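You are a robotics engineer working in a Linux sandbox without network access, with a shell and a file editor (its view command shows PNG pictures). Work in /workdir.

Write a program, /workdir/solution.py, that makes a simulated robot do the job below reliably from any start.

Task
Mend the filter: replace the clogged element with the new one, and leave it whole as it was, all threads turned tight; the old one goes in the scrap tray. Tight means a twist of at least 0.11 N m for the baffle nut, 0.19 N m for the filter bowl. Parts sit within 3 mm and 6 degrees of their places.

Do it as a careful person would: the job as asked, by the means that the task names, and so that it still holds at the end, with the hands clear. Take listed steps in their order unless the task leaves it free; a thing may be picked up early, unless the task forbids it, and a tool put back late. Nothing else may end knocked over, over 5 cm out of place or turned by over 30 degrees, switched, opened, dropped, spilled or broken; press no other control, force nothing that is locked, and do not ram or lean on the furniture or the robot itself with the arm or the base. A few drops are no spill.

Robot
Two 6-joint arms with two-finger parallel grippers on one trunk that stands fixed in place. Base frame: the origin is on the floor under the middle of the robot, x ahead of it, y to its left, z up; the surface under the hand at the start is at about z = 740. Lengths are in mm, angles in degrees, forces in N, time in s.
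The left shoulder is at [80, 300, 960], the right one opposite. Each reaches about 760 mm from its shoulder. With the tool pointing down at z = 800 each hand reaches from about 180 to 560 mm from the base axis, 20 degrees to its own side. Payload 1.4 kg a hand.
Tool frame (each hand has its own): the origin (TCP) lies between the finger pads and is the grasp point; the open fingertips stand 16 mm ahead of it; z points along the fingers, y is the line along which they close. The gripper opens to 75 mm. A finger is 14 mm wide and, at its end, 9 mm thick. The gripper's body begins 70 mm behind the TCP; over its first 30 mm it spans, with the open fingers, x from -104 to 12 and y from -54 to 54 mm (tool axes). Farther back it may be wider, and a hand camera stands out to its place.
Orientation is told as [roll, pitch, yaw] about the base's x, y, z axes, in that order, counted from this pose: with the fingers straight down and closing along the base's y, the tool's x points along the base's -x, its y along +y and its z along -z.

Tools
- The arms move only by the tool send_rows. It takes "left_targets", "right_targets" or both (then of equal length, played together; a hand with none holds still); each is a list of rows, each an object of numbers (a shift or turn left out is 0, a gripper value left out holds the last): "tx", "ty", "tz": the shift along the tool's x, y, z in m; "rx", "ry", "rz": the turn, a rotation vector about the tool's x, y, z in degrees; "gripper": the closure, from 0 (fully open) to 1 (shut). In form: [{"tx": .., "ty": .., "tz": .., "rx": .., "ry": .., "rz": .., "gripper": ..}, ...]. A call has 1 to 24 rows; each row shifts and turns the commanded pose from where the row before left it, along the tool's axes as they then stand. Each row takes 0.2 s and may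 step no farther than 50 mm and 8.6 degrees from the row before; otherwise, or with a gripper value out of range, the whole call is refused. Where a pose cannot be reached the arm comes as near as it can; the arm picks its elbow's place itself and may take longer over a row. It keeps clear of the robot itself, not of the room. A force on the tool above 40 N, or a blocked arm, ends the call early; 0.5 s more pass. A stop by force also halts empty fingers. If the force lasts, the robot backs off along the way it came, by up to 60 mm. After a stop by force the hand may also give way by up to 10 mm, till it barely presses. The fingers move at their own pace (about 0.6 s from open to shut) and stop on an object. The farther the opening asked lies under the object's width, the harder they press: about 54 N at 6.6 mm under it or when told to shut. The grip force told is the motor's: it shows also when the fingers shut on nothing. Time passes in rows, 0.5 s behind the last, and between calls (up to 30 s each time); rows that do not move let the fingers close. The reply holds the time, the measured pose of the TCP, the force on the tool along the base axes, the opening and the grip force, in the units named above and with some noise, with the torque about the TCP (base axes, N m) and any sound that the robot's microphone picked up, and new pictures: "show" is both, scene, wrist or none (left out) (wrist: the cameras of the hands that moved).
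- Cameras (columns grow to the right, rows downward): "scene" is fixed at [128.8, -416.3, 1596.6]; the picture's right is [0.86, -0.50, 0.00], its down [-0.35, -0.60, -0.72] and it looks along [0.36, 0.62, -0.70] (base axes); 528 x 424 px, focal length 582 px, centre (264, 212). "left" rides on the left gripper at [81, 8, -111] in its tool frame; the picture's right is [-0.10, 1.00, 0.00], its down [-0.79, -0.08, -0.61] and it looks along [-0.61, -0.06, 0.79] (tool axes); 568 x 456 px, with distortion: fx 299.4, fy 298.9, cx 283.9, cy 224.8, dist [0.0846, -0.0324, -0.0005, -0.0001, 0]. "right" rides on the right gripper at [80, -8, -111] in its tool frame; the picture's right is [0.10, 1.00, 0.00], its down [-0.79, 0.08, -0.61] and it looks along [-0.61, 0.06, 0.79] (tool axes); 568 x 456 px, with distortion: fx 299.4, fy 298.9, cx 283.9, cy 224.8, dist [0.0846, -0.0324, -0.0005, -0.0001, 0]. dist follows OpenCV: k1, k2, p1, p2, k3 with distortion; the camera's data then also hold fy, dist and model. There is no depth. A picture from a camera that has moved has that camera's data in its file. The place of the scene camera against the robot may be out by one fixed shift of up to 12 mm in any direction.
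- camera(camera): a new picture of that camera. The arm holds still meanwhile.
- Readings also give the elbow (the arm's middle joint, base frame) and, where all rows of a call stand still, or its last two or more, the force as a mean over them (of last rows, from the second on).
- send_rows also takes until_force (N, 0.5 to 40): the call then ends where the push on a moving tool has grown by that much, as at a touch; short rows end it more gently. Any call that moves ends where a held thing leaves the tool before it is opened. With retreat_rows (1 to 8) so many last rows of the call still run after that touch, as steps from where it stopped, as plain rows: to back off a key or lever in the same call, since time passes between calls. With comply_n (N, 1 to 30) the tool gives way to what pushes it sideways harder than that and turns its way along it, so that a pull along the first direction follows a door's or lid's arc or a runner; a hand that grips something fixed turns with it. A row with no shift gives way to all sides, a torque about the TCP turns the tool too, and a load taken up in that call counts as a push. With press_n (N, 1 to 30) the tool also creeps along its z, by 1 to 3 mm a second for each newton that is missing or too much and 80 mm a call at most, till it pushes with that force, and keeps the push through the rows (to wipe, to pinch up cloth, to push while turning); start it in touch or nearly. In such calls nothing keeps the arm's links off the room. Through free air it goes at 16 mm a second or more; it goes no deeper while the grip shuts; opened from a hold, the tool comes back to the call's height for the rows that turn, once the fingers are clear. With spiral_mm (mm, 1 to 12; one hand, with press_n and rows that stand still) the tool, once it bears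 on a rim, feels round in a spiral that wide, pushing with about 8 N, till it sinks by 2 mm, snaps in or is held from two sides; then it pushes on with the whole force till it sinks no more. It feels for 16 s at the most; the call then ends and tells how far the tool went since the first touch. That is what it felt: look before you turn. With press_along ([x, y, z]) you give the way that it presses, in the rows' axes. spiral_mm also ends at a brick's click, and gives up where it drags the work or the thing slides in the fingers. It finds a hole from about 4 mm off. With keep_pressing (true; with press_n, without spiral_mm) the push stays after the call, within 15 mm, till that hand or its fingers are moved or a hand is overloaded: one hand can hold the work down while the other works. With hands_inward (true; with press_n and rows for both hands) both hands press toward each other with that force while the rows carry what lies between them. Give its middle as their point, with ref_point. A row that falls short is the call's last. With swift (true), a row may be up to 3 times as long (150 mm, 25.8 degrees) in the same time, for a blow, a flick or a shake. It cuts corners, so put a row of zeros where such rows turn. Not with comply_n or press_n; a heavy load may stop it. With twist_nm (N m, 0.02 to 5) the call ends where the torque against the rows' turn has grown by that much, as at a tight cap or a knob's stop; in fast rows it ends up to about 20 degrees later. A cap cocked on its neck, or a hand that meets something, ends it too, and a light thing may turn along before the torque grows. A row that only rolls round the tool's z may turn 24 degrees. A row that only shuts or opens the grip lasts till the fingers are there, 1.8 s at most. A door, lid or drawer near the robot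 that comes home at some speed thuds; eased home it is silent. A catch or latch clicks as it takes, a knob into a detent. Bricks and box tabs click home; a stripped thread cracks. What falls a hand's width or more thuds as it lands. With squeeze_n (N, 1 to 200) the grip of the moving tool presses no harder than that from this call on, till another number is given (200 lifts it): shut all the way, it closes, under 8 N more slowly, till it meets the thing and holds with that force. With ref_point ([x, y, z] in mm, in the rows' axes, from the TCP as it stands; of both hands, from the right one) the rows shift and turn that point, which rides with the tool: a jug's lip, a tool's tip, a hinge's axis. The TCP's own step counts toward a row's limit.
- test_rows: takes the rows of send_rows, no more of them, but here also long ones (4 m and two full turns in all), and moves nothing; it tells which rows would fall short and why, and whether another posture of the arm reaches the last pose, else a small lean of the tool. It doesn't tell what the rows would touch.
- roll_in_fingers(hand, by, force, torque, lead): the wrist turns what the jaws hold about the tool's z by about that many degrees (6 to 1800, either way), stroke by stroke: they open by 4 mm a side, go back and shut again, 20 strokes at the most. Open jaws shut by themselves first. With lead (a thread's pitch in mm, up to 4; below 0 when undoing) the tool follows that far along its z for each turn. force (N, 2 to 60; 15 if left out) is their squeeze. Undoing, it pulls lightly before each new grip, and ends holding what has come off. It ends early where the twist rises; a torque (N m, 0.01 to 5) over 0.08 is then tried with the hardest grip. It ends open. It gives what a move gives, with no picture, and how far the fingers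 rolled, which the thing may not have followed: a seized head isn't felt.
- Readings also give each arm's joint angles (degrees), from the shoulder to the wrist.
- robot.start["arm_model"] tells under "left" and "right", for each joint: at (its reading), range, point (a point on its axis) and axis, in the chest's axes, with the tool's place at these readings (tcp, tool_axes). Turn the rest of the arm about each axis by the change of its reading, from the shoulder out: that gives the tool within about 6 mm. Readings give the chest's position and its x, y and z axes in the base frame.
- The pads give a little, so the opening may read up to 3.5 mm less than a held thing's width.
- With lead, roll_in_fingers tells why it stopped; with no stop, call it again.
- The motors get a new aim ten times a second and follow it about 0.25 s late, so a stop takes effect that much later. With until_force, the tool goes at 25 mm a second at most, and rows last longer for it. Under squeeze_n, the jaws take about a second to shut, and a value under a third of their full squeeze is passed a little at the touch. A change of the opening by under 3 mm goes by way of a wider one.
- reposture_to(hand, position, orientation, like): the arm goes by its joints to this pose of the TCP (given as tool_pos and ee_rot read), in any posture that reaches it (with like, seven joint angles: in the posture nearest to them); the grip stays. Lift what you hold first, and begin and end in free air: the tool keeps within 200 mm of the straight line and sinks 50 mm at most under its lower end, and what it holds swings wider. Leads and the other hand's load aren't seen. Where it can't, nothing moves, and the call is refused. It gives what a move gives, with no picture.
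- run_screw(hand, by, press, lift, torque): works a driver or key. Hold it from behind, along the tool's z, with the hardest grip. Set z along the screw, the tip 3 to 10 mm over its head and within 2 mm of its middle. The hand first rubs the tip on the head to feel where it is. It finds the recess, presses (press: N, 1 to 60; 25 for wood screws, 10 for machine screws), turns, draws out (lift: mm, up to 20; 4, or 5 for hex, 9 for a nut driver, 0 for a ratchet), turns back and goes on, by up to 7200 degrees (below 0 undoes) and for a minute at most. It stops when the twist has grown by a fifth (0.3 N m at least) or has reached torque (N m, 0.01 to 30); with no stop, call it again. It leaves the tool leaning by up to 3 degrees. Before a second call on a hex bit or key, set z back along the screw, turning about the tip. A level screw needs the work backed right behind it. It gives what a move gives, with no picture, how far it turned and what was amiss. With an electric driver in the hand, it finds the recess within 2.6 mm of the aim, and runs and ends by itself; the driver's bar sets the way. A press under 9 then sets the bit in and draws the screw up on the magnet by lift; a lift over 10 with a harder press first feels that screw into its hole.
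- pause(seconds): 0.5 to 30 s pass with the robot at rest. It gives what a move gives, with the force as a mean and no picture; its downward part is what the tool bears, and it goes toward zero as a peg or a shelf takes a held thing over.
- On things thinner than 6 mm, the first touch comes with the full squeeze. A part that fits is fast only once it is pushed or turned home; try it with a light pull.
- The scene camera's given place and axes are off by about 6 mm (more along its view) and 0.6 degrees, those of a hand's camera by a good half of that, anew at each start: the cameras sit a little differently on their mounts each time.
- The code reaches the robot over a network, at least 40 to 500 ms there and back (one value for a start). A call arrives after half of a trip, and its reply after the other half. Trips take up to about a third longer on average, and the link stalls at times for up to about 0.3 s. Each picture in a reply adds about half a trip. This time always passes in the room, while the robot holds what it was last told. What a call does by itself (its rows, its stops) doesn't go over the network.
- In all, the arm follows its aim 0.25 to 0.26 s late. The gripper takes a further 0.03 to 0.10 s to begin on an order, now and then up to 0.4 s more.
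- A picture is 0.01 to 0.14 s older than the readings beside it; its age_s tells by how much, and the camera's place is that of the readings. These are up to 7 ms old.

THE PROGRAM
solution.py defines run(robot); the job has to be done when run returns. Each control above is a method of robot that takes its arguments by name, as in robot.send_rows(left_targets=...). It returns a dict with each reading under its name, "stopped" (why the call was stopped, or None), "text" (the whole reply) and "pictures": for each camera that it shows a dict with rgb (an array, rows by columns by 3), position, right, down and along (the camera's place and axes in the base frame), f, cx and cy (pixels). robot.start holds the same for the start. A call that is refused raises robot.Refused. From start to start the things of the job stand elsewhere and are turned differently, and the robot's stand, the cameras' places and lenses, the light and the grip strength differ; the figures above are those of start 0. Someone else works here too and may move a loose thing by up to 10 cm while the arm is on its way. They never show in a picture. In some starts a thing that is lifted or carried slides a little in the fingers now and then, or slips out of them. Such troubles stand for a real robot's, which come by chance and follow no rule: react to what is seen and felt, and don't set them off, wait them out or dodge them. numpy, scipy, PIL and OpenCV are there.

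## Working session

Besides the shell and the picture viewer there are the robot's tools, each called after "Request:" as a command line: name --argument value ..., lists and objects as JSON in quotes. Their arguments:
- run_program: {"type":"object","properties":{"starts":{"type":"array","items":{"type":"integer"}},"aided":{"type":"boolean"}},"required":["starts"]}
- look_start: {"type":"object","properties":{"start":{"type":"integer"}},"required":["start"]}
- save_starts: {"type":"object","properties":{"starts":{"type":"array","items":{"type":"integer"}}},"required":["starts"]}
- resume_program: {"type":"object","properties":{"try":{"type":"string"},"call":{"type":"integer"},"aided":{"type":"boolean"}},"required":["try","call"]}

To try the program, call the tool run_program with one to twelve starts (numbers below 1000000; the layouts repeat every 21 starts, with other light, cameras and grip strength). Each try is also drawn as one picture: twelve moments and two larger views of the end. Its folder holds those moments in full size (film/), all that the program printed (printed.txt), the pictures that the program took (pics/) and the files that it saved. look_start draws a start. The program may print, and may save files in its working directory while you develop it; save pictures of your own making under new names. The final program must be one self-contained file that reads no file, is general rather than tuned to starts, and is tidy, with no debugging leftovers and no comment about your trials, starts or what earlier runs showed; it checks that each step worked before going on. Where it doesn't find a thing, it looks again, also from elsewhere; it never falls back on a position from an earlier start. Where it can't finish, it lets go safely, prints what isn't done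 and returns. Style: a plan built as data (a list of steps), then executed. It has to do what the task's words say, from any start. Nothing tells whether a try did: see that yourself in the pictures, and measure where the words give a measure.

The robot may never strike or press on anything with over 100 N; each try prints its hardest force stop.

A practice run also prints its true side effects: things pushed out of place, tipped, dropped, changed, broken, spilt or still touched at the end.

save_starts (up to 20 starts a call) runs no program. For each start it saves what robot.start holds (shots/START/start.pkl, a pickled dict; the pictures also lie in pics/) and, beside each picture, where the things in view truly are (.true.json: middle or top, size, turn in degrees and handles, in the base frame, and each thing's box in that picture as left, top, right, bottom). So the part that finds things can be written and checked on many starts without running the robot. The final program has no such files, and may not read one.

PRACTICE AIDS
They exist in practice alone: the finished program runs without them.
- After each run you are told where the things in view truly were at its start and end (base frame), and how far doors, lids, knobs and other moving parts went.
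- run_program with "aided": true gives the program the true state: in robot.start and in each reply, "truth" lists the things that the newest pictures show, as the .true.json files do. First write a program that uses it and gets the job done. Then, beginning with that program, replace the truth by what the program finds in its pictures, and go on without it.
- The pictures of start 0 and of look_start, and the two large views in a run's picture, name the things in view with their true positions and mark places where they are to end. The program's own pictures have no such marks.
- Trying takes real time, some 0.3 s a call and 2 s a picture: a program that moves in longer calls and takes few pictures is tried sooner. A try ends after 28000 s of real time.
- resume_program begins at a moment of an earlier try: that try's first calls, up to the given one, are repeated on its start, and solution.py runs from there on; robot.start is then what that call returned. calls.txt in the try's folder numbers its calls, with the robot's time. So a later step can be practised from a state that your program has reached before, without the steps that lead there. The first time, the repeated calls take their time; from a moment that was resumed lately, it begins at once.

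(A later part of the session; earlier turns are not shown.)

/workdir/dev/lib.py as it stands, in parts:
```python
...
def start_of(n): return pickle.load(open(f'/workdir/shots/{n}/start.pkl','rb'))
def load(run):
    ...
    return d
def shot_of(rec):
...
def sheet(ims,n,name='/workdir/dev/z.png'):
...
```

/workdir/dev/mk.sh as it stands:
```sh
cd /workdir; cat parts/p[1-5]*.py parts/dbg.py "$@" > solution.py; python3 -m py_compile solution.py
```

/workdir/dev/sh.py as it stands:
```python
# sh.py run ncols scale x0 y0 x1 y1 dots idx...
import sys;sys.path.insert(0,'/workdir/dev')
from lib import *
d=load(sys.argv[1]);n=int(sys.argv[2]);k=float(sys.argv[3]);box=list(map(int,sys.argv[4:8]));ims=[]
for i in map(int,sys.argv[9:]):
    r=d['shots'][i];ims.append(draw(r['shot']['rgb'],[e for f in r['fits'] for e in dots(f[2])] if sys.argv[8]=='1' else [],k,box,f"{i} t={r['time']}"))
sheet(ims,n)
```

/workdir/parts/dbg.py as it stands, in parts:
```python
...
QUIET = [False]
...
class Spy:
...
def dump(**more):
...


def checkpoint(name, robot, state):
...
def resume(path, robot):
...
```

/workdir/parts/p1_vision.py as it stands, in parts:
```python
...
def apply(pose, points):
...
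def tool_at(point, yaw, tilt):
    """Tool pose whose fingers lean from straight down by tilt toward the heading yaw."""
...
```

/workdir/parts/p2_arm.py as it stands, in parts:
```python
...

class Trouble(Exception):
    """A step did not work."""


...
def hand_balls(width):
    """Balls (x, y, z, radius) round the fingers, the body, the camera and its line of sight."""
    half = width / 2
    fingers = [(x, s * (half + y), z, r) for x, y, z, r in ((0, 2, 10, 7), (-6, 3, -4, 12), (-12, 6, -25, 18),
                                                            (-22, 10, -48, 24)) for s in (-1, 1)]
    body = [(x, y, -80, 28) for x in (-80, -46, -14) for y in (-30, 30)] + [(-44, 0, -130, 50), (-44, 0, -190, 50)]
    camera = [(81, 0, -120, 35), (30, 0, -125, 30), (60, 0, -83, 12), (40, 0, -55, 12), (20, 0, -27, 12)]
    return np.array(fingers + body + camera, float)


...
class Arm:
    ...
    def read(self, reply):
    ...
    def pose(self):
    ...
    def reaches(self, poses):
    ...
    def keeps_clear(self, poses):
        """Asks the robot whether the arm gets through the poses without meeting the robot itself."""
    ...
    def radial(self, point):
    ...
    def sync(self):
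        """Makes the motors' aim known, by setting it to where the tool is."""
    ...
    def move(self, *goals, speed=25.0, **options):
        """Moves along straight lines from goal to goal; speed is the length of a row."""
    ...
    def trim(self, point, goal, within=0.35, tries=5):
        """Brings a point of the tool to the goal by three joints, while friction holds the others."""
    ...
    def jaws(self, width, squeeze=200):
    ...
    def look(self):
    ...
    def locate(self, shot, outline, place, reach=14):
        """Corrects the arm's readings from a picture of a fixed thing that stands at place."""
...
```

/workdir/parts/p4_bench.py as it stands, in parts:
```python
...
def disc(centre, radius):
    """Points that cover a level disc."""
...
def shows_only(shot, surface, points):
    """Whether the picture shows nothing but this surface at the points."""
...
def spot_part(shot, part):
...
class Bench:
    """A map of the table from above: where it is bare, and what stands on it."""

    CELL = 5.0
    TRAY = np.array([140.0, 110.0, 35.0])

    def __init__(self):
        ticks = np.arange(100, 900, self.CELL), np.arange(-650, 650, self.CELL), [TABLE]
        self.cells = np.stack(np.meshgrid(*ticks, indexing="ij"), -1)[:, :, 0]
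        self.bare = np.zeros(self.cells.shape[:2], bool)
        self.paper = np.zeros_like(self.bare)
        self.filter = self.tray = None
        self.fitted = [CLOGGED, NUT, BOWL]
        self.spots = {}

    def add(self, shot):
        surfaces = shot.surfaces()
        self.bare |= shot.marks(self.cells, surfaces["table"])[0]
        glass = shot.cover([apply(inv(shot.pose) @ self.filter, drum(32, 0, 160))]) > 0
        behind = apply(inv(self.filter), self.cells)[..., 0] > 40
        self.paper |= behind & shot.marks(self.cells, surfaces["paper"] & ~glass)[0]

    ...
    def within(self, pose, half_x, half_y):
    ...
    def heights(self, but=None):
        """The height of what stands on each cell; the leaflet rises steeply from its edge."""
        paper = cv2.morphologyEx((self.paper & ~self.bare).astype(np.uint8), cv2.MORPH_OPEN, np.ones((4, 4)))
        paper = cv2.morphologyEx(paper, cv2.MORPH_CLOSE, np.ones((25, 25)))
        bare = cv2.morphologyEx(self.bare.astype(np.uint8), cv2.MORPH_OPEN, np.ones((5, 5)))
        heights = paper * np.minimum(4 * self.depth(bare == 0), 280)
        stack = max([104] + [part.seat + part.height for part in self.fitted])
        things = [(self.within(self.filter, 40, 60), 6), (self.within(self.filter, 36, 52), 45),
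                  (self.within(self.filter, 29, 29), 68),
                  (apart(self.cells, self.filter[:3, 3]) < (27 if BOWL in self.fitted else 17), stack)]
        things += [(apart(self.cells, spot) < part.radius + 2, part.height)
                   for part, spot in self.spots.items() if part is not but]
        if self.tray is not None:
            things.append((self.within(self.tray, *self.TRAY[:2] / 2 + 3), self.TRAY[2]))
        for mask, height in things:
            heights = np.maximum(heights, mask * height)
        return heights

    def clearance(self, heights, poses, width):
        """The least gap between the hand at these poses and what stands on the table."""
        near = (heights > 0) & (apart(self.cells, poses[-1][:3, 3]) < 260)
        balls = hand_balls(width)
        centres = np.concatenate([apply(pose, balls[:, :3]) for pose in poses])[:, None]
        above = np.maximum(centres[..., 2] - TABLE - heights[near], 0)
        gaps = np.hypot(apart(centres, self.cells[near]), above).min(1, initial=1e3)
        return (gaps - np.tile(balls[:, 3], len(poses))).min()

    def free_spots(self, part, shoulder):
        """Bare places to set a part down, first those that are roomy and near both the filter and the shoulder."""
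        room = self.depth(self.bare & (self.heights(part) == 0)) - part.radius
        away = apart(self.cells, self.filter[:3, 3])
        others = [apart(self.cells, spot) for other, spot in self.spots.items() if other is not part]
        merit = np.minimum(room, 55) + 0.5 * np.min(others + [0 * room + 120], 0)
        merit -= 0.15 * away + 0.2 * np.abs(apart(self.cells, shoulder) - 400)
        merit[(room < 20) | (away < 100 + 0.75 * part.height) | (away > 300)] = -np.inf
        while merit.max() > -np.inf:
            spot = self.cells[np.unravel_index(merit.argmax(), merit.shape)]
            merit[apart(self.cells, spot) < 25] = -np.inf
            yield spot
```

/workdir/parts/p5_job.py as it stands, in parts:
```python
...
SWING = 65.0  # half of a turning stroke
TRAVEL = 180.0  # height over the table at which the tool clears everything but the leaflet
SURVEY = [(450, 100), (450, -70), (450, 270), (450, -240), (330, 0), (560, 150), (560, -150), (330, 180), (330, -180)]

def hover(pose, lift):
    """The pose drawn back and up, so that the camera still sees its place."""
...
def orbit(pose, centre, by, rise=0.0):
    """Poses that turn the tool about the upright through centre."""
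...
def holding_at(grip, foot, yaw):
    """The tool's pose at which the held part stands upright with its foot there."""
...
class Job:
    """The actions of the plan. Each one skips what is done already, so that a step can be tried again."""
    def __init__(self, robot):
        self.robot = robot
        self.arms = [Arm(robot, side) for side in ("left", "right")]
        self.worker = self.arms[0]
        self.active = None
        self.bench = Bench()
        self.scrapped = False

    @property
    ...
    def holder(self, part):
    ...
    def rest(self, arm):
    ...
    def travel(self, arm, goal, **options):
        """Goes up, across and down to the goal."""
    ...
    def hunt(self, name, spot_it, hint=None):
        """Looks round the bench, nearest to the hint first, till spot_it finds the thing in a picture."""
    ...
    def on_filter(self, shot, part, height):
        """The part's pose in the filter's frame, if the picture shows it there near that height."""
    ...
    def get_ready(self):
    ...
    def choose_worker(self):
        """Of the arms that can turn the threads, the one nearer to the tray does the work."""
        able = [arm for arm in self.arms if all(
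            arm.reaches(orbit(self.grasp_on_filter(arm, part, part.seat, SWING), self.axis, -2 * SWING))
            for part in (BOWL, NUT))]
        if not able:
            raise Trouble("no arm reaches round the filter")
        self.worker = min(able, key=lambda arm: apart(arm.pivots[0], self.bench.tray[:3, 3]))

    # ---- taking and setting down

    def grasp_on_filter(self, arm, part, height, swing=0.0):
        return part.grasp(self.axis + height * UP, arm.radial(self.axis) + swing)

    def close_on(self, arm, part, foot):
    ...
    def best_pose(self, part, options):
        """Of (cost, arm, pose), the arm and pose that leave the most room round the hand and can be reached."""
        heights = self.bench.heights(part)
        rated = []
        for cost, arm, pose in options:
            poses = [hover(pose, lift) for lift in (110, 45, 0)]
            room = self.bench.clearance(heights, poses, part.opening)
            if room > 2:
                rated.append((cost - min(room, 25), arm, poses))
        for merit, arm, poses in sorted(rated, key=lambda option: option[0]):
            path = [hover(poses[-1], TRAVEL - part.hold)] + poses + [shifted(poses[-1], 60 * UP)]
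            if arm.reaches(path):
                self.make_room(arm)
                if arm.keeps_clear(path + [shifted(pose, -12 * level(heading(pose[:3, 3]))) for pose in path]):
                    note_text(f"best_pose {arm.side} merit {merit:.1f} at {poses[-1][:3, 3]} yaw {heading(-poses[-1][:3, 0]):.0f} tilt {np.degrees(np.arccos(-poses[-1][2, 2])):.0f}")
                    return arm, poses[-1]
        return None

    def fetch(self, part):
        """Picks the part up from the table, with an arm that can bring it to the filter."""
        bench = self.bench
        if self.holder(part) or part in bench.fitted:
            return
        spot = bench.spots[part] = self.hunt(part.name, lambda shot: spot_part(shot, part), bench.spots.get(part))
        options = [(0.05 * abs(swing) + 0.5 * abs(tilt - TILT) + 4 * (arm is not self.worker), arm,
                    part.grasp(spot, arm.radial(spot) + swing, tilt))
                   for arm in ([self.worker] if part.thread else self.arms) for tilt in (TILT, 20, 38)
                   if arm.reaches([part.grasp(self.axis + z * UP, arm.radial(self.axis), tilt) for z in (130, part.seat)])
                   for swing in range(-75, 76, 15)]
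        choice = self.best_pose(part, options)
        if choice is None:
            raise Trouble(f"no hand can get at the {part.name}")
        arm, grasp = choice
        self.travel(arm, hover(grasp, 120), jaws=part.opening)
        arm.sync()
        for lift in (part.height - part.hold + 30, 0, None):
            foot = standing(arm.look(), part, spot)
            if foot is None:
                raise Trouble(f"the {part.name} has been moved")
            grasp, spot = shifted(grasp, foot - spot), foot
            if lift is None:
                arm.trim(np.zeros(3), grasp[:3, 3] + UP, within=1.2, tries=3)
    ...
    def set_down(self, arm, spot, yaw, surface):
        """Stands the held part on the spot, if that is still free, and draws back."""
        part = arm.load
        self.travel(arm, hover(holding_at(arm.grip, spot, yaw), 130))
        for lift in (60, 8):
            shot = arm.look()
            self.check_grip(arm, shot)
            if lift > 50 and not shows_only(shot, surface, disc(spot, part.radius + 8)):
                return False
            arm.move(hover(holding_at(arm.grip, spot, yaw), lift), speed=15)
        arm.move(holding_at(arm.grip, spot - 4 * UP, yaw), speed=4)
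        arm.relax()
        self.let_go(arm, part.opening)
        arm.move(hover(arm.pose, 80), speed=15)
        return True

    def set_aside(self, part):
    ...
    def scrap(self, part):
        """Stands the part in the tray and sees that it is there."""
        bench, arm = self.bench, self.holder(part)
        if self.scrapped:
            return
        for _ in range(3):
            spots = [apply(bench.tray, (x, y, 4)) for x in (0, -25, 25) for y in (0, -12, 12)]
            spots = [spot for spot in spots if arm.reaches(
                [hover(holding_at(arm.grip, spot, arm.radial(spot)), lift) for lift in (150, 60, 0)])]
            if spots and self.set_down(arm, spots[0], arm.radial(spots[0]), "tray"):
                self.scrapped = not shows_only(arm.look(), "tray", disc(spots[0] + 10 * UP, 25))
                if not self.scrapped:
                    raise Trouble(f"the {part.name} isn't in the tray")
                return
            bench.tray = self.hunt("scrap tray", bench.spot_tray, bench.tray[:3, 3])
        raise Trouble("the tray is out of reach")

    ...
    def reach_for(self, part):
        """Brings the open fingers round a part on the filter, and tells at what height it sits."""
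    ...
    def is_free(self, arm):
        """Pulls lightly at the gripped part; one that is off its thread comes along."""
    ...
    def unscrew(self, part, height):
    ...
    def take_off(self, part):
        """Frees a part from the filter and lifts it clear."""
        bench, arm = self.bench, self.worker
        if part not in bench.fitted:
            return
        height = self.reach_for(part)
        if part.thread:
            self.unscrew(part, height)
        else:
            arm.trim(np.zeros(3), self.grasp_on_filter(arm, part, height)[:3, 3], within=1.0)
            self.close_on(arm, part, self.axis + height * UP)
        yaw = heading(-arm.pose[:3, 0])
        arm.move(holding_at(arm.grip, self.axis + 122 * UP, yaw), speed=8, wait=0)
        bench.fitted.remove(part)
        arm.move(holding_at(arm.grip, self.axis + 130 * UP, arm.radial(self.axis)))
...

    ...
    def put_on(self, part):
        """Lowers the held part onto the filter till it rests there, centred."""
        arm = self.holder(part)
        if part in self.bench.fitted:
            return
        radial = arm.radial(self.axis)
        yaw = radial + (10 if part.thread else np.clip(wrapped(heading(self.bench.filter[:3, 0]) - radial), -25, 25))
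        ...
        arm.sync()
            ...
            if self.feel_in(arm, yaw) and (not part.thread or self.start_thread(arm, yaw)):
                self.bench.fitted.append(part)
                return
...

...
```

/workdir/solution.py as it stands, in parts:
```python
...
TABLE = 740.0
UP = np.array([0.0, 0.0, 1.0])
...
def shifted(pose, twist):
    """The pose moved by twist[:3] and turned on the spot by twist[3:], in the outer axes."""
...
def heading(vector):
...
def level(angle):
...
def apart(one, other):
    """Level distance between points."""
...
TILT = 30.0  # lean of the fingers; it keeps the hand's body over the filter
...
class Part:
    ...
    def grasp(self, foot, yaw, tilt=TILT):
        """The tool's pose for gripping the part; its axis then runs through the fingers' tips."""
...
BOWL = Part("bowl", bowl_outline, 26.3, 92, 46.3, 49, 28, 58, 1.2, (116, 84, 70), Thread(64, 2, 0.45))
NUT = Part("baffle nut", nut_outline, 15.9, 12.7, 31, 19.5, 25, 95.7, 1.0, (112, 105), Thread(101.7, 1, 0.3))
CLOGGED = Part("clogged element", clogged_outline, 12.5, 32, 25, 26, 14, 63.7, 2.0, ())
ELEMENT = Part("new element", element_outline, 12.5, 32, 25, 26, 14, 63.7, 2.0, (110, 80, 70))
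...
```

```bash
cd /workdir && ls runs/023_start3 runs/023_start3/film && cat runs/023_start3/printed.txt | cut -c1-260 | tail -50 && python3 -c "
import sys;sys.path.insert(0,'dev')
from lib import *
d=load('023')
for i,r in enumerate(d['shots']): print(i, r['shot']['pose'][:3,3], r['pose'][:3,3])
"; python3 dev/sh.py 023 2 1.2 0 0 568 456 0 0 1
```

```text
runs/023_start3:
calls.txt
cp_12.pkl
film
film.png
log.pkl
pics
printed.txt
solution.py

runs/023_start3/film:
00_553s.png
01_583s.png
02_583s.png
03_614s.png
04_650s.png
05_690s.png
06_690s.png
07_729s.png
08_772s.png
09_814s.png
10_814s.png
11_851s.png
  fit#0 near x=[-0.22  0.79  2.27 -1.39 -0.35 -0.  ] share=1.00 n=56 merit=0.93
  fit#0 near x=[-1.45 -0.85  1.92 -1.54 -0.43 -0.  ] share=1.00 n=56 merit=0.94
    left hand would fall short: row 3, 4, 5, 8, 9, 10 (row 3: the arm would meet the robot's body; short by 14.0 mm and 0.0 degrees; another posture of the arm reaches the last pose)
    left hand would fall short: row 4, 5, 8, 9, 10 (row 4: the arm would meet the robot's body; short by 43.0 mm and 0.0 degrees; another posture of the arm reaches the last pose)
    left hand would fall short: row 3, 4, 5, 8, 9, 10 (row 3: the arm would meet the robot's body; short by 15.0 mm and 0.0 degrees; another posture of the arm reaches the last pose)
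    left hand would fall short: row 9, 10 (row 9: the arm would meet the robot's body; short by 42.0 mm and 0.0 degrees; another posture of the arm reaches the last pose)
    left hand would fall short: row 3, 4, 8, 9, 10 (row 3: the arm would meet the robot's body; short by 14.0 mm and 0.0 degrees; another posture of the arm reaches the last pose)
    left hand would fall short: row 4, 9, 10 (row 4: the arm would meet the robot's body; short by 3.0 mm and 0.0 degrees; another posture of the arm reaches the last pose)
    left hand would fall short: row 4, 8, 9, 10 (row 4: the arm would meet the robot's body; short by 26.0 mm and 0.0 degrees; another posture of the arm reaches the last pose)
    left hand would fall short: row 4, 9, 10 (row 4: the arm would meet the robot's body; short by 4.0 mm and 0.0 degrees; another posture of the arm reaches the last pose)
    left hand would fall short: row 4, 9 (row 4: the arm would meet the robot's body; short by 21.0 mm and 0.0 degrees; another posture of the arm reaches the last pose)
    left hand would fall short: row 9, 10 (row 9: the arm would meet the robot's body; short by 24.0 mm and 0.0 degrees; another posture of the arm reaches the last pose)
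    left hand would fall short: row 4, 8, 9, 10 (row 4: the arm would meet the robot's body; short by 20.0 mm and 0.0 degrees; another posture of the arm reaches the last pose)
    left hand would fall short: row 3, 4, 5, 8, 9, 10 (row 3: the arm would meet the robot's body; short by 17.0 mm and 0.0 degrees; another posture of the arm reaches the last pose)
    left hand would fall short: row 4, 5, 8, 9, 10 (row 4: the arm would meet the robot's body; short by 46.0 mm and 0.0 degrees; another posture of the arm reaches the last pose)
    left hand would fall short: row 3, 4, 5, 8, 9, 10 (row 3: the arm would meet the robot's body; short by 17.0 mm and 0.0 degrees; another posture of the arm reaches the last pose)
    left hand would fall short: row 3, 4, 8, 9, 10 (row 3: the arm would meet the robot's body; short by 9.0 mm and 0.0 degrees; another posture of the arm reaches the last pose)
    left hand would fall short: row 9, 10 (row 9: the arm would meet the robot's body; short by 45.0 mm and 0.0 degrees; another posture of the arm reaches the last pose)
    left hand would fall short: row 3, 4, 5, 8, 9, 10 (row 3: the arm would meet the robot's body; short by 15.0 mm and 0.0 degrees; another posture of the arm reaches the last pose)
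    left hand would fall short: row 4, 8, 9, 10 (row 4: the arm would meet the robot's body; short by 39.0 mm and 0.0 degrees; another posture of the arm reaches the last pose)
    left hand would fall short: row 3, 4, 5, 8, 9, 10 (row 3: the arm would meet the robot's body; short by 14.0 mm and 0.0 degrees; another posture of the arm reaches the last pose)
    left hand would fall short: row 9, 10 (row 9: the arm would meet the robot's body; short by 27.0 mm and 0.0 degrees; another posture of the arm reaches the last pose)
    left hand would fall short: row 4, 5, 8, 9, 10 (row 4: the arm would meet the robot's body; short by 52.0 mm and 0.0 degrees; another posture of the arm reaches the last pose)
    left hand would fall short: row 9, 10 (row 9: the arm would meet the robot's body; short by 40.0 mm and 0.0 degrees; another posture of the arm reaches the last pose)
    left hand would fall short: row 4, 8, 9, 10 (row 4: the arm would meet the robot's body; short by 38.0 mm and 0.0 degrees; another posture of the arm reaches the last pose)
    left hand would fall short: row 9 (row 9: the arm would meet the robot's body; short by 22.0 mm and 0.0 degrees; another posture of the arm reaches the last pose)
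    left hand would fall short: row 4, 5, 8, 9, 10 (row 4: the arm would meet the robot's body; short by 42.0 mm and 0.0 degrees; another posture of the arm reaches the last pose)
    left hand would fall short: row 4, 9, 10 (row 4: the arm would meet the robot's body; short by 15.0 mm and 0.0 degrees; another posture of the arm reaches the last pose)
    left hand would fall short: row 8, 9, 10 (row 8: the arm would meet the robot's body; short by 40.0 mm and 0.0 degrees; another posture of the arm reaches the last pose)
    left hand would fall short: row 9, 10 (row 9: the arm would meet the robot's body; short by 12.0 mm and 0.0 degrees; another posture of the arm reaches the last pose)
    left hand would fall short: row 3, 4, 5, 8, 9, 10 (row 3: the arm would meet the robot's body; short by 3.0 mm and 0.0 degrees; another posture of the arm reaches the last pose)
    left hand would fall short: row 4, 5, 9, 10 (row 4: the arm would meet the robot's body; short by 16.0 mm and 0.0 degrees; another posture of the arm reaches the last pose)
    every row is in reach
    best_pose left merit -17.0 at [222.92 -67.22 790.92] yaw -6 tilt 20
  392 t=850.3 l p=[162.94 -60.16 910.07] lead=[-0.1   0.89  1.19 -1.1   0.61  0.37] F=[-0.7, 0.2, 0.2] T=[0.02, 0.01, -0.03] w=74.9 g=0.0  
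  393 t=851.1 l p=[162.61 -60.68 909.93] lead=[-0.04  0.04 -0.09  0.21  0.07  0.07] F=[0.4, 0.2, 0.2] T=[0.01, -0.01, -0.03] w=74.9 g=0.1  
Traceback (most recent call last):
  File "solution.py", line 1423, in run
    go(robot, job, 12)
    ~~^^^^^^^^^^^^^^^^
  File "solution.py", line 1415, in go
    getattr(job, name)(*args)
    ~~~~~~~~~~~~~~~~~~^^^^^^^
  File "solution.py", line 1045, in fetch
    raise Trouble(f"the {part.name} has been moved")
<run_path>.Trouble: the bowl has been moved
0 [ 150.68  119.16 1074.6 ] [187.06  19.93 991.28]
1 [ 53.08 -41.59 985.75] [162.61 -60.68 909.93]
```

View /workdir/dev/z.png

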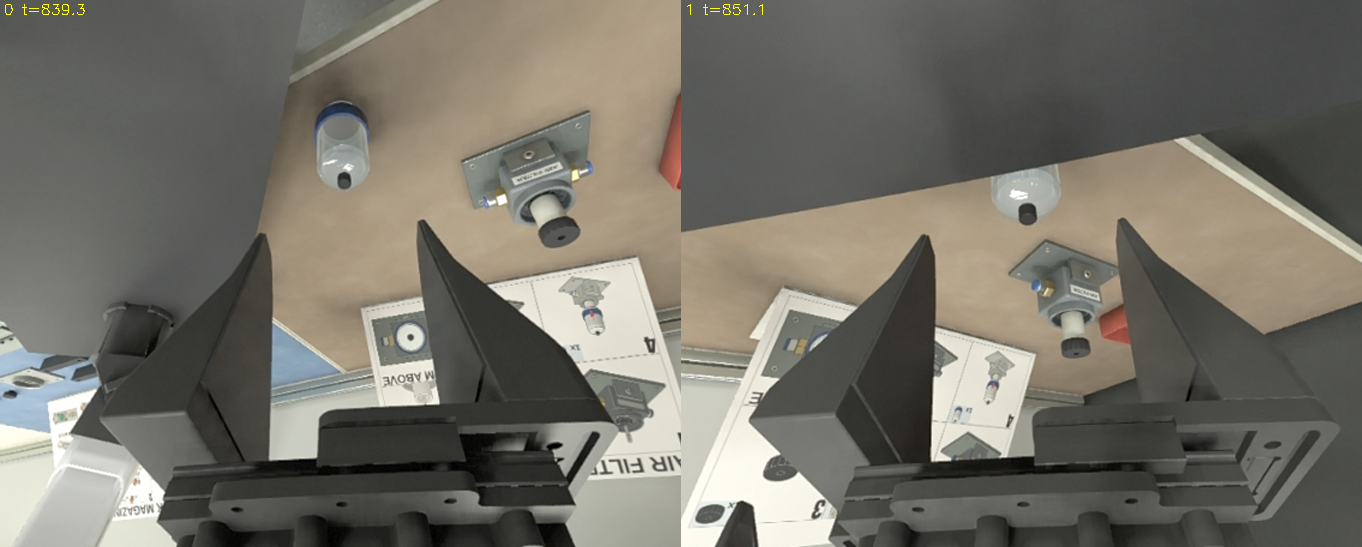

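```bash
cd /workdir && ls shots/0/pics start0/pics; python3 - <<'E'
import sys;sys.path.insert(0,'dev')
from lib import *
ims=[cv2.resize(start_of(n)['pictures']['scene']['rgb'],None,fx=1.2,fy=1.2) for n in (0,3,5,7)]
sheet(ims,2,'/workdir/dev/y.png')
E
```

```text
shots/0/pics:
000_left.json
000_left.png
000_left.true.json
000_right.json
000_right.png
000_right.true.json
000_scene.json
000_scene.png
000_scene.true.json

start0/pics:
000_left.json
000_left.png
000_right.json
000_right.png
000_scene.json
000_scene.png
```

View /workdir/dev/y.png

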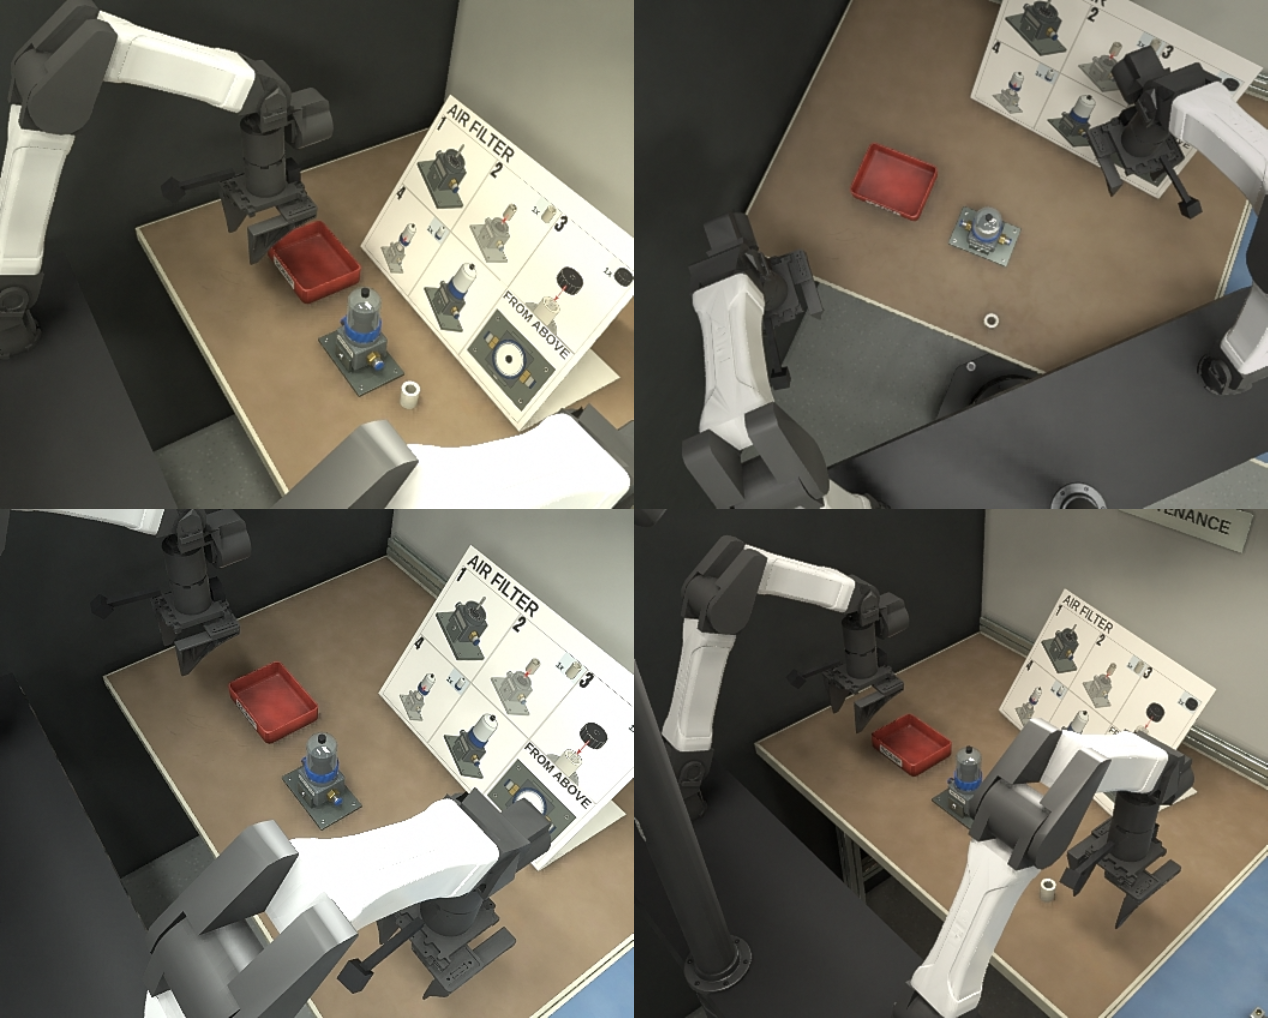

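```bash
cd /workdir && python3 - <<'E'
import sys;sys.path.insert(0,'dev')
from lib import *
d=load('023')
def ray(s,p):
    f=cv2.undistortPoints(((np.array(p,float)-s.centre)/s.focal).reshape(1,1,2),np.eye(3),s.dist)[0,0]
    return s.pose[:3,:3]@np.r_[f,1]
L=[]
for i,ps in ((0,[(305/1.2,2),(258/1.2,235/1.2)]),(1,[(0,232/1.2),(504/1.2,133/1.2)])):
    s=shot_of(d['shots'][i])
    for p in ps:
        r=ray(s,p);print(i,s.pose[:3,3],r, 'dx/dz',r[0]/r[2], [ (z,round(s.pose[0,3]+(z-s.pose[2,3])*r[0]/r[2],1)) for z in (870,880,890,900,920)])
print(start_of(3)['arm_model']['left'])
E
```

```text
0 [ 150.68  119.16 1074.6 ] [ 0.06 -0.37 -1.18] dx/dz -0.04695517295518488 [(870, np.float64(160.3)), (880, np.float64(159.8)), (890, np.float64(159.3)), (900, np.float64(158.9)), (920, np.float64(157.9))]
0 [ 150.68  119.16 1074.6 ] [ 0.04 -0.77 -0.69] dx/dz -0.05624775368940476 [(870, np.float64(162.2)), (880, np.float64(161.6)), (890, np.float64(161.1)), (900, np.float64(160.5)), (920, np.float64(159.4))]
1 [ 53.08 -41.59 985.75] [ 0.59 -1.02 -0.67] dx/dz -0.8821346186666268 [(870, np.float64(155.2)), (880, np.float64(146.4)), (890, np.float64(137.5)), (900, np.float64(128.7)), (920, np.float64(111.1))]
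1 [ 53.08 -41.59 985.75] [ 0.72  0.34 -0.84] dx/dz -0.8568923911256178 [(870, np.float64(152.3)), (880, np.float64(143.7)), (890, np.float64(135.1)), (900, np.float64(126.6)), (920, np.float64(109.4))]
{'at': [-0.33, 26.57, 0.0, 93.76, 59.38, 90.52, -0.65], 'range': [[-148.0, 173.0], [-88.0, 118.0], [0.0, 0.0], [2.0, 175.0], [-88.0, 88.0], [2.0, 178.0], [-118.0, 118.0]], 'point': [[60.0, 300.0, -40.9], [80.0, 300.1, 0.0], [80.0, 300.1, 0.0], [198.1, 300.8, 236.1], [439.8, 302.2, 164.2], [479.7, 302.5, 90.4], [440.4, 302.5, 54.9]], 'axis': [[0.0, 0.0, -1.0], [-0.0058, 1.0, 0.0], [0.0, 0.0, 0.0], [-0.0058, 1.0, 0.0], [-0.0058, 1.0, 0.0], [1.0, 0.0058, 0.0051], [-0.005, -0.0091, 0.9999]], 'slides': [False, False, False, False, False, False, False], 'tcp': [397.0, 304.0, -76.3], 'tool_axes': [[-1.0, 0.0054, -0.005], [0.0054, 0.9999, 0.0091], [0.005, 0.0091, -0.9999]]}
```

```bash
cd /workdir && cat > dev/e13.py <<'E'


def run(robot):
    import time
    robot = Spy(robot)
    t0 = time.time()
    print("wall", time.strftime("%H:%M:%S"))
    job = Job(robot)
    global note_text
    note_text = lambda t: None
    QUIET[0] = True
    job.get_ready()
    print("wall", time.strftime("%H:%M:%S"), job.arms[1].reply["time"])
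    arm = job.arms[0]
    for z, y in ((789, -60), (760, 0)):
      for tilt in (10, 30):
        for yaw in (-120, -105, -90, -75, -60, -30, 0):
            lo, hi = 150, 406
            if not arm.reaches([tool_at([260, y, 900], arm.radial(np.array([260, y, 0])), 30), tool_at([260, y, z], yaw, tilt)]):
                print(z, tilt, yaw, "no ik"); continue
            for _ in range(5):
                x = (lo + hi) / 2
                if arm.keeps_clear([tool_at([330, y, 900], yaw, tilt), tool_at([x, y, z], yaw, tilt)]): hi = x
                else: lo = x
            p = tool_at([hi, y, z], yaw, tilt)
            b = hand_balls(75)
            c = apply(p, b[:, :3])
            g = np.hypot(np.maximum(c[:, 0] - 160, 0), np.maximum(c[:, 2] - 865, 0)) - b[:, 3]
            print(z, tilt, yaw, "min x", hi, "my gap", g.min().round(1), b[g.argmin()])
    print("wall", time.strftime("%H:%M:%S"), job.arms[1].reply["time"])
E
sh dev/mk.sh dev/e13.py
```

```text
(no output)
```

Request:
run_program --starts '[3,2]' --aided true

```text
start 3: the program ran to its end; ended at 28 s after 148 calls; force stops 0; side effects: none; picture: runs/024_start3/film.png
truly, at the start (base frame, mm): element middle [283.0, -1.0, 756.0], turned -79.0 degrees; baffle nut middle [437.0, -55.0, 842.0], turned -135.0 degrees; filter bowl middle [437.0, -55.0, 844.0], turned -135.0 degrees; scrap tray top [600.0, 65.0, 744.0], turned -135.0 degrees; leaflet middle [600.0, -344.0, 873.0], turned -143.0 degrees; scrap tray middle [600.0, 65.0, 757.0], turned -135.0 degrees
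truly, at the end (base frame, mm): element middle [283.0, -1.0, 756.0], turned -79.0 degrees; baffle nut middle [437.0, -55.0, 842.0], turned -135.0 degrees; filter bowl middle [437.0, -55.0, 844.0], turned -135.0 degrees; clogged element middle [437.0, -55.0, 820.0], turned -135.0 degrees; scrap tray top [600.0, 65.0, 744.0], turned -135.0 degrees; leaflet middle [600.0, -344.0, 873.0], turned -143.0 degrees
wall 10:25:25
  fit#0 fingers x=[-0.58  0.19  3.2   0.29  0.02  0.06] share=0.92 n=72 merit=0.84
  fit#1 fingers x=[ 0.41 -3.32  6.87  0.29  0.05 -0.13] share=0.95 n=74 merit=0.88
wall 10:25:40 9.6
789 10 -120 min x 262.0 my gap 18.7 [-80. -30. -80.  28.]
789 10 -105 min x 246.0 my gap 12.7 [-22.  -47.5 -48.   24. ]
789 10 -90 min x 230.0 my gap -1.5 [-22.  -47.5 -48.   24. ]
789 10 -75 min x 230.0 my gap 3.6 [-22.  -47.5 -48.   24. ]
789 10 -60 min x 230.0 my gap -0.7 [  81.    0. -120.   35.]
789 10 -30 min x 214.0 my gap -12.0 [ 60.   0. -83.  12.]
789 10 0 min x 182.0 my gap -12.0 [ 60.   0. -83.  12.]
789 30 -120 min x 246.0 my gap 23.3 [-22.  -47.5 -48.   24. ]
789 30 -105 min x 238.0 my gap 9.4 [-22.  -47.5 -48.   24. ]
789 30 -90 min x 230.0 my gap -1.5 [-22.  -47.5 -48.   24. ]
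789 30 -75 min x 238.0 my gap 6.8 [-22.  -47.5 -48.   24. ]
789 30 -60 min x 238.0 my gap -22.1 [  81.    0. -120.   35.]
789 30 -30 min x 294.0 my gap -13.7 [  81.    0. -120.   35.]
789 30 0 min x 318.0 my gap -7.1 [  81.    0. -120.   35.]
760 10 -120 min x 262.0 my gap 15.6 [-80. -30. -80.  28.]
760 10 -105 min x 246.0 my gap 12.2 [-80. -30. -80.  28.]
760 10 -90 min x 230.0 my gap -1.5 [-22.  -47.5 -48.   24. ]
760 10 -75 min x 230.0 my gap 3.6 [-22.  -47.5 -48.   24. ]
760 10 -60 min x 230.0 my gap -15.3 [  81.    0. -120.   35.]
760 10 -30 min x 262.0 my gap -20.1 [  81.    0. -120.   35.]
760 10 0 min x 278.0 my gap -17.6 [  81.    0. -120.   35.]
760 30 -120 min x 254.0 my gap 25.5 [-80. -30. -80.  28.]
760 30 -105 min x 246.0 my gap 17.4 [-22.  -47.5 -48.   24. ]
760 30 -90 min x 230.0 my gap -1.5 [-22.  -47.5 -48.   24. ]
760 30 -75 min x 238.0 my gap 6.8 [-22.  -47.5 -48.   24. ]
760 30 -60 min x 238.0 my gap -22.1 [  81.    0. -120.   35.]
760 30 -30 min x 294.0 my gap -13.7 [  81.    0. -120.   35.]
760 30 0 min x 318.0 my gap -7.1 [  81.    0. -120.   35.]
wall 10:26:39 9.6

start 2: the program ran to its end; ended at 56 s after 148 calls; force stops 0; side effects: none; picture: runs/024_start2/film.png
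truly, at the start (base frame, mm): element middle [556.0, -30.0, 756.0], turned -156.0 degrees; baffle nut middle [498.0, 120.0, 842.0], turned -90.0 degrees; filter bowl middle [498.0, 120.0, 844.0], turned -90.0 degrees; clogged element middle [498.0, 120.0, 820.0], turned -90.0 degrees; scrap tray top [528.0, 320.0, 744.0], turned -90.0 degrees; scrap tray middle [528.0, 320.0, 757.0], turned -90.0 degrees; feed cylinder middle [498.0, -533.0, 754.0], turned -90.0 degrees; pusher middle [588.0, -597.0, 752.0], turned -90.0 degrees
truly, at the end (base frame, mm): element middle [556.0, -30.0, 756.0], turned -156.0 degrees; baffle nut middle [498.0, 120.0, 842.0], turned -90.0 degrees; filter bowl middle [498.0, 120.0, 844.0], turned -90.0 degrees; clogged element middle [498.0, 120.0, 820.0], turned -90.0 degrees; scrap tray top [528.0, 320.0, 744.0], turned -90.0 degrees; scrap tray middle [528.0, 320.0, 757.0], turned -90.0 degrees; feed cylinder middle [498.0, -533.0, 754.0], turned -90.0 degrees
wall 10:25:25
  fit#0 fingers x=[-2.41  0.09  4.79  0.03  0.29  0.47] share=1.00 n=78 merit=0.92
  fit#1 fingers x=[-0.26  2.31  2.49  0.15  0.01 -0.08] share=0.97 n=76 merit=0.94
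wall 10:25:41 10.9
789 10 -120 min x 270.0 my gap 26.2 [-80. -30. -80.  28.]
789 10 -105 min x 254.0 my gap 20.7 [-22.  -47.5 -48.   24. ]
789 10 -90 min x 230.0 my gap -1.5 [-22.  -47.5 -48.   24. ]
789 10 -75 min x 230.0 my gap 3.6 [-22.  -47.5 -48.   24. ]
789 10 -60 min x 230.0 my gap -0.7 [  81.    0. -120.   35.]
789 10 -30 min x 214.0 my gap -12.0 [ 60.   0. -83.  12.]
789 10 0 min x 182.0 my gap -12.0 [ 60.   0. -83.  12.]
789 30 -120 min x 246.0 my gap 23.3 [-22.  -47.5 -48.   24. ]
789 30 -105 min x 238.0 my gap 9.4 [-22.  -47.5 -48.   24. ]
789 30 -90 min x 230.0 my gap -1.5 [-22.  -47.5 -48.   24. ]
789 30 -75 min x 238.0 my gap 6.8 [-22.  -47.5 -48.   24. ]
789 30 -60 min x 238.0 my gap -22.1 [  81.    0. -120.   35.]
789 30 -30 min x 294.0 my gap -13.7 [  81.    0. -120.   35.]
789 30 0 min x 318.0 my gap -7.1 [  81.    0. -120.   35.]
760 10 -120 min x 262.0 my gap 15.6 [-80. -30. -80.  28.]
760 10 -105 min x 254.0 my gap 20.2 [-80. -30. -80.  28.]
760 10 -90 min x 230.0 my gap -1.5 [-22.  -47.5 -48.   24. ]
760 10 -75 min x 230.0 my gap 3.6 [-22.  -47.5 -48.   24. ]
760 10 -60 min x 230.0 my gap -15.3 [  81.    0. -120.   35.]
760 10 -30 min x 262.0 my gap -20.1 [  81.    0. -120.   35.]
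760 10 0 min x 278.0 my gap -17.6 [  81.    0. -120.   35.]
760 30 -120 min x 254.0 my gap 25.5 [-80. -30. -80.  28.]
760 30 -105 min x 246.0 my gap 17.4 [-22.  -47.5 -48.   24. ]
760 30 -90 min x 230.0 my gap -1.5 [-22.  -47.5 -48.   24. ]
760 30 -75 min x 238.0 my gap 6.8 [-22.  -47.5 -48.   24. ]
760 30 -60 min x 238.0 my gap -22.1 [  81.    0. -120.   35.]
760 30 -30 min x 294.0 my gap -13.7 [  81.    0. -120.   35.]
760 30 0 min x 318.0 my gap -7.1 [  81.    0. -120.   35.]
wall 10:27:02 10.9
```

```bash
cd /workdir && python3 - <<'E'
import re
def sub(path, old, new, n=1):
    s=open(path).read(); assert s.count(old)>=1, (path, old); open(path,'w').write(s.replace(old,new) if n==0 else s.replace(old,new,n))
P2,P4,P5='parts/p2_arm.py','parts/p4_bench.py','parts/p5_job.py'
sub(P2,'''    """Balls (x, y, z, radius) round the fingers, the body, the camera and its line of sight."""''','''    """Balls (x, y, z, radius) round the fingers, the body and the camera."""''')
sub(P2,'''    camera = [(81, 0, -120, 35), (30, 0, -125, 30), (60, 0, -83, 12), (40, 0, -55, 12), (20, 0, -27, 12)]
    return np.array(fingers + body + camera, float)''','''    return np.array(fingers + body + [(30, 0, -125, 30), (*CAMERA, 35)], float)''')
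sub(P2,'''class Trouble(Exception):''','''CAMERA = np.array([81.0, 0.0, -118.0])


class Trouble(Exception):''')
sub(P4,'''np.arange(100, 900, self.CELL)''','''np.arange(0, 900, self.CELL)''')
sub(P4,'''    TRAY = np.array([140.0, 110.0, 35.0])
''','''    TRAY = np.array([140.0, 110.0, 35.0])
    CHEST_FRONT, CHEST_TOP = 163.0, 128.0  # the plate that carries the arms
''')
sub(P4,'''        things = [(self.within(self.filter, 40, 60), 6), (self.within(self.filter, 36, 52), 45),
''','''        things = [(self.cells[..., 0] < self.CHEST_FRONT, self.CHEST_TOP),
                  (self.within(self.filter, 40, 60), 6), (self.within(self.filter, 36, 52), 45),
''')
sub(P4,'''        """The least gap between the hand at these poses and what stands on the table."""
        near = (heights > 0) & (apart(self.cells, poses[-1][:3, 3]) < 260)
        balls = hand_balls(width)
        centres = np.concatenate([apply(pose, balls[:, :3]) for pose in poses])[:, None]
        above = np.maximum(centres[..., 2] - TABLE - heights[near], 0)
        gaps = np.hypot(apart(centres, self.cells[near]), above).min(1, initial=1e3)
        return (gaps - np.tile(balls[:, 3], len(poses))).min()
''','''        """The least gap left round the hand at these poses, and round its camera's line to the last one."""
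        target, hand, balls = poses[-1][:3, 3], hand_balls(width), []
        for pose in poses:
            sight = np.linspace(apply(pose, CAMERA), target, 12)[2:-2]
            balls += [np.c_[apply(pose, hand[:, :3]), hand[:, 3]], np.c_[sight, np.full(len(sight), 12)]]
        balls = np.concatenate(balls)
        near = (heights > 0) & (apart(self.cells, target) < 260)
        above = np.maximum(balls[:, 2:3] - TABLE - heights[near], 0)
        gaps = np.hypot(apart(balls[:, None, :3], self.cells[near]), above).min(1, initial=1e3)
        return (gaps - balls[:, 3]).min()
''')
sub(P4,'''        merit = np.minimum(room, 55) + 0.5 * np.min(others + [0 * room + 120], 0)
        merit -= 0.15 * away + 0.2 * np.abs(apart(self.cells, shoulder) - 400)
''','''        merit = np.minimum(room, 55) + 0.4 * np.min(others + [0 * room + 150], 0)
        merit -= 0.15 * away + 0.2 * np.abs(apart(self.cells, shoulder) - 400)
        merit -= np.maximum(self.CHEST_FRONT + 190 - self.cells[..., 0], 0)
''')
sub(P5,'''        self.worker = self.arms[0]
        self.active = None
''','''        self.turners = self.arms
        self.worker = self.active = self.lost = None
''')
sub(P5,'''        """Of the arms that can turn the threads, the one nearer to the tray does the work."""
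        able = [arm for arm in self.arms if all(
            arm.reaches(orbit(self.grasp_on_filter(arm, part, part.seat, SWING), self.axis, -2 * SWING))
            for part in (BOWL, NUT))]
        if not able:
            raise Trouble("no arm reaches round the filter")
        self.worker = min(able, key=lambda arm: apart(arm.pivots[0], self.bench.tray[:3, 3]))
''','''        """Of the arms that can turn the threads, the one nearer to the tray does the work."""
        able = [arm for arm in self.arms if self.can_fit(arm, BOWL, TILT) and self.can_fit(arm, NUT, TILT)]
        if not able:
            raise Trouble("no arm reaches round the filter")
        self.worker = min(able, key=lambda arm: apart(arm.pivots[0], self.bench.tray[:3, 3]))

    def can_fit(self, arm, part, tilt):
        """Whether the arm can bring the part down onto the filter, and swing it round if it has a thread."""
        radial = arm.radial(self.axis)
        down = [part.grasp(self.axis + z * UP, radial, tilt) for z in (130, part.seat)]
        return arm.reaches(down) and (not part.thread or all(
            arm.reaches(orbit(down[-1], self.axis, by)) for by in (-SWING, SWING)))
''')
sub(P5,'''        self.turners = self.arms
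''','')
sub(P5,'''for lift in (110, 45, 0)]
            room''','''for lift in (LOOK, 45, 0)]
            room''')
sub(P5,'''SURVEY = [''','''LOOK = 120.0  # height from which the hand looks at a place before it goes down
SURVEY = [''')
sub(P5,'''[shifted(pose, -12 * level(heading(pose[:3, 3]))) for pose in path]''','''[shifted(pose, [-8, 0, 0]) for pose in path]''')
sub(P5,'''        if self.holder(part) or part in bench.fitted:
            return
        spot =''','''        if self.holder(part) or part in bench.fitted + bench.scrapped:
            return
        spot =''')
sub(P5,'''                   for arm in ([self.worker] if part.thread else self.arms) for tilt in (TILT, 20, 38)
                   if arm.reaches([part.grasp(self.axis + z * UP, arm.radial(self.axis), tilt) for z in (130, part.seat)])
                   for swing in range(-75, 76, 15)]''','''                   for arm in self.arms for tilt in (TILT, 20, 38)
                   if self.can_fit(arm, part, tilt) and (not part.thread or self.can_fit(arm, part, TILT))
                   for swing in range(-75, 76, 15)]''')
sub(P5,'''hover(grasp, 120)''','''hover(grasp, LOOK)''')
sub(P5,'''hover(holding_at(arm.grip, spot, yaw), 130)''','''hover(holding_at(arm.grip, spot, yaw), LOOK)''')
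sub(P5,'''        self.scrapped = False
''','')
sub(P4,'''        self.spots = {}
''','''        self.scrapped = []
        self.spots = {}
''')
sub(P5,'''        if self.scrapped:
            return
        for _ in range(3):''','''        if part in bench.scrapped:
            return
        for _ in range(3):''')
sub(P5,'''                self.scrapped = not shows_only(arm.look(), "tray", disc(spots[0] + 10 * UP, 25))
                if not self.scrapped:
                    raise Trouble(f"the {part.name} isn't in the tray")
                return
''','''                if shows_only(arm.look(), "tray", disc(spots[0] + 10 * UP, 25)):
                    raise Trouble(f"the {part.name} isn't in the tray")
                bench.scrapped.append(part)
                return
''')
sub(P5,'''        height = self.reach_for(part)
        if part.thread:
            self.unscrew(part, height)
        else:
            arm.trim(np.zeros(3), self.grasp_on_filter(arm, part, height)[:3, 3], within=1.0)
            self.close_on(arm, part, self.axis + height * UP)
''','''        if arm.load is not part:
            height = self.reach_for(part)
            if part.thread:
                self.unscrew(part, height)
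            else:
                arm.trim(np.zeros(3), self.grasp_on_filter(arm, part, height)[:3, 3], within=1.0)
                self.close_on(arm, part, self.axis + height * UP)
''')
sub(P5,'''        arm = self.holder(part)
        if part in self.bench.fitted:
            return
        radial''','''        arm = self.holder(part)
        if part.thread:
            self.worker = arm
        radial''')
open(P5,'a').write('''
    # ---- after a trouble

    def recover(self):
        """Brings the hand at work clear, keeping hold of what is loose and letting go of what is fast."""
        arm = self.active
        if arm is None:
            return
        arm.read(self.robot.pause(seconds=1))
        arm.sync()
        part = arm.load
        if part and arm.width < part.width - 7:
            self.lost, arm.load = part, None
        elif part and apart(arm.pose[:3, 3], self.axis) < 25 and (arm.pose @ arm.grip)[2, 3] < TABLE + 122:
            if self.is_free(arm):
                arm.move(holding_at(arm.grip, self.axis + 125 * UP, heading(-arm.pose[:3, 0])), speed=8)
                self.bench.mark(part, fitted=False)
            else:
                self.bench.mark(part, fitted=True)
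                arm.load = None
        if arm.load is None:
            arm.jaws(min(max(arm.width + 25, 55), 75))
        arm.move(hover(arm.pose, max(TABLE + TRAVEL - arm.pose[2, 3], 5)), speed=15)

    def trace(self):
        """Finds where a part went that slipped out of the fingers."""
        part, bench, arm = self.lost, self.bench, self.worker
        if part is None:
            return
        self.travel(arm, hover(self.grasp_on_filter(arm, part, part.seat), 75), jaws=75)
        bench.mark(part, fitted=self.on_filter(self.locate(arm, 30), part, part.seat + 3) is not None)
        if part not in bench.fitted:
            bench.spots[part] = self.hunt(part.name, lambda shot: spot_part(shot, part), self.axis)
        self.lost = None

    def finish(self):
        """Stands down what a hand still holds, and takes the hand away."""
        if self.active and self.active.load:
            self.set_aside(self.active.load)
        if self.active:
            self.rest(self.active)
''')
sub(P4,'''    def add(self, shot):''','''    def mark(self, part, fitted):
        self.fitted = [other for other in self.fitted if other is not part] + [part] * fitted

    def add(self, shot):''')
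sub(P5,"bench.fitted.remove(part)","bench.mark(part, fitted=False)")
sub(P5,"self.bench.fitted.append(part)","self.bench.mark(part, fitted=True)")
open('parts/p6_plan.py','w').write('''

# ------------------------------------------------------------------ the plan

@dataclass(frozen=True)
class Step:
    name: str
    actions: tuple
    parts: tuple = ()


# A fitting step begins with take_off, so that a part that went on badly comes off again before the next try.
SCREW_ON = (Job.take_off, Job.fetch, Job.put_on, Job.run_down, Job.tighten, Job.leave_seated)
PLAN = [
    Step("survey the bench", (Job.get_ready, Job.find_filter, Job.map_bench, Job.choose_worker)),
    Step("unscrew the bowl", (Job.take_off, Job.set_aside), (BOWL,)),
    Step("unscrew the baffle nut", (Job.take_off, Job.set_aside), (NUT,)),
    Step("scrap the clogged element", (Job.take_off, Job.fetch, Job.scrap), (CLOGGED,)),
    Step("fit the new element", (Job.take_off, Job.fetch, Job.put_on, Job.leave_seated), (ELEMENT,)),
    Step("screw the baffle nut on", SCREW_ON, (NUT,)),
    Step("screw the bowl on", SCREW_ON, (BOWL,)),
    Step("take the hands away", (Job.finish,)),
]
TRIES = 5


def carry_out(job, step):
    """Does a step, with further tries after a trouble; tells whether it is done."""
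    for attempt in range(TRIES):
        try:
            for action in (Job.recover, Job.trace) if attempt else ():
                action(job)
            for action in step.actions:
                note_action(job, step, action)
                action(job, *step.parts)
            return True
        except (Trouble, job.robot.Refused) as trouble:
            print(f"Trouble at '{step.name}': {trouble}.")
    return False


def run(robot):
    job = Job(robot)
    for number, step in enumerate(PLAN):
        if not carry_out(job, step):
            carry_out(job, Step("let go safely", (Job.recover, Job.finish)))
            print("Not done: " + "; ".join(left.name for left in PLAN[number:]) + ".")
            return
    print("The filter is mended.")
''')
open('parts/dbg.py','a').write('''

def note_action(job, step, action):
    import time
    name = f"{PLAN.index(step) if step in PLAN else 99}_{action.__name__}"
    print("=====", step.name, name, "t =", max(a.reply["time"] for a in job.arms), "wall", time.strftime("%H:%M:%S"), "cpu %.0f" % time.process_time())
    checkpoint(name + (f"_{job.robot.count}" if os.path.exists(f"cp_{name}.pkl") else ""), job.robot, job)
''')
open('dev/whole.py','w').write('''

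real_run = run


def run(robot):
    try:
        real_run(Spy(robot))
    finally:
        dump()
''')
open('dev/bowl.py','w').write('''

PLAN[2:6] = []
''')
E
sed -i 's/p\[1-5\]/p[1-6]/' dev/mk.sh
python3 - <<'E'
s=open('/workdir/dev/lib.py').read()
print(s[:300])
E
cat > dev/res.sh <<'E'
# res.sh rundir checkpoint : make a program that resumes at a checkpoint
cd /workdir; cat > dev/e12.py <<EE


def run(robot):
    robot = Spy(robot)
    try:
        job = resume("$1/cp_$2.pkl", robot)
        first, name = "$2".split("_", 1)
        first = int(first)
        step = PLAN[first]
        k = next(i for i, a in enumerate(step.actions) if name.startswith(a.__name__))
        try:
            for action in step.actions[k:]:
                note_action(job, step, action)
                action(job, *step.parts)
        except Trouble as t:
            print("Trouble", t)
            job.recover(); job.trace()
            first -= 1
        for step in PLAN[first + 1:${3:-99}]:
            if not carry_out(job, step):
                print("FAILED", step.name)
                break
    finally:
        dump()
EE
sh dev/mk.sh $4 dev/e12.py; grep "CHECKPOINT $2 " runs/$1/printed.txt
E
sh dev/mk.sh dev/bowl.py dev/whole.py && python3 -m pyflakes solution.py; du -sh runs; df -h /workdir | tail -1; free -g | head -2
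```

```text
import pickle,sys,glob
for f in sorted(glob.glob('/workdir/parts/p*.py'))+['/workdir/parts/dbg.py']: exec(compile(open(f).read(),f,'exec'))
class Fake:
    def __init__(s,start): s.start=start
def start_of(n): return pickle.load(open(f'/workdir/shots/{n}/start.pkl','rb'))
def load(run):
    d=pickle
462M	runs
/dev/vda        252G  2.0G   80G   3% /
               total        used        free      shared  buff/cache   available
Mem:               3           0           3           0           0           3
python3.13: No module named pyflakes
```

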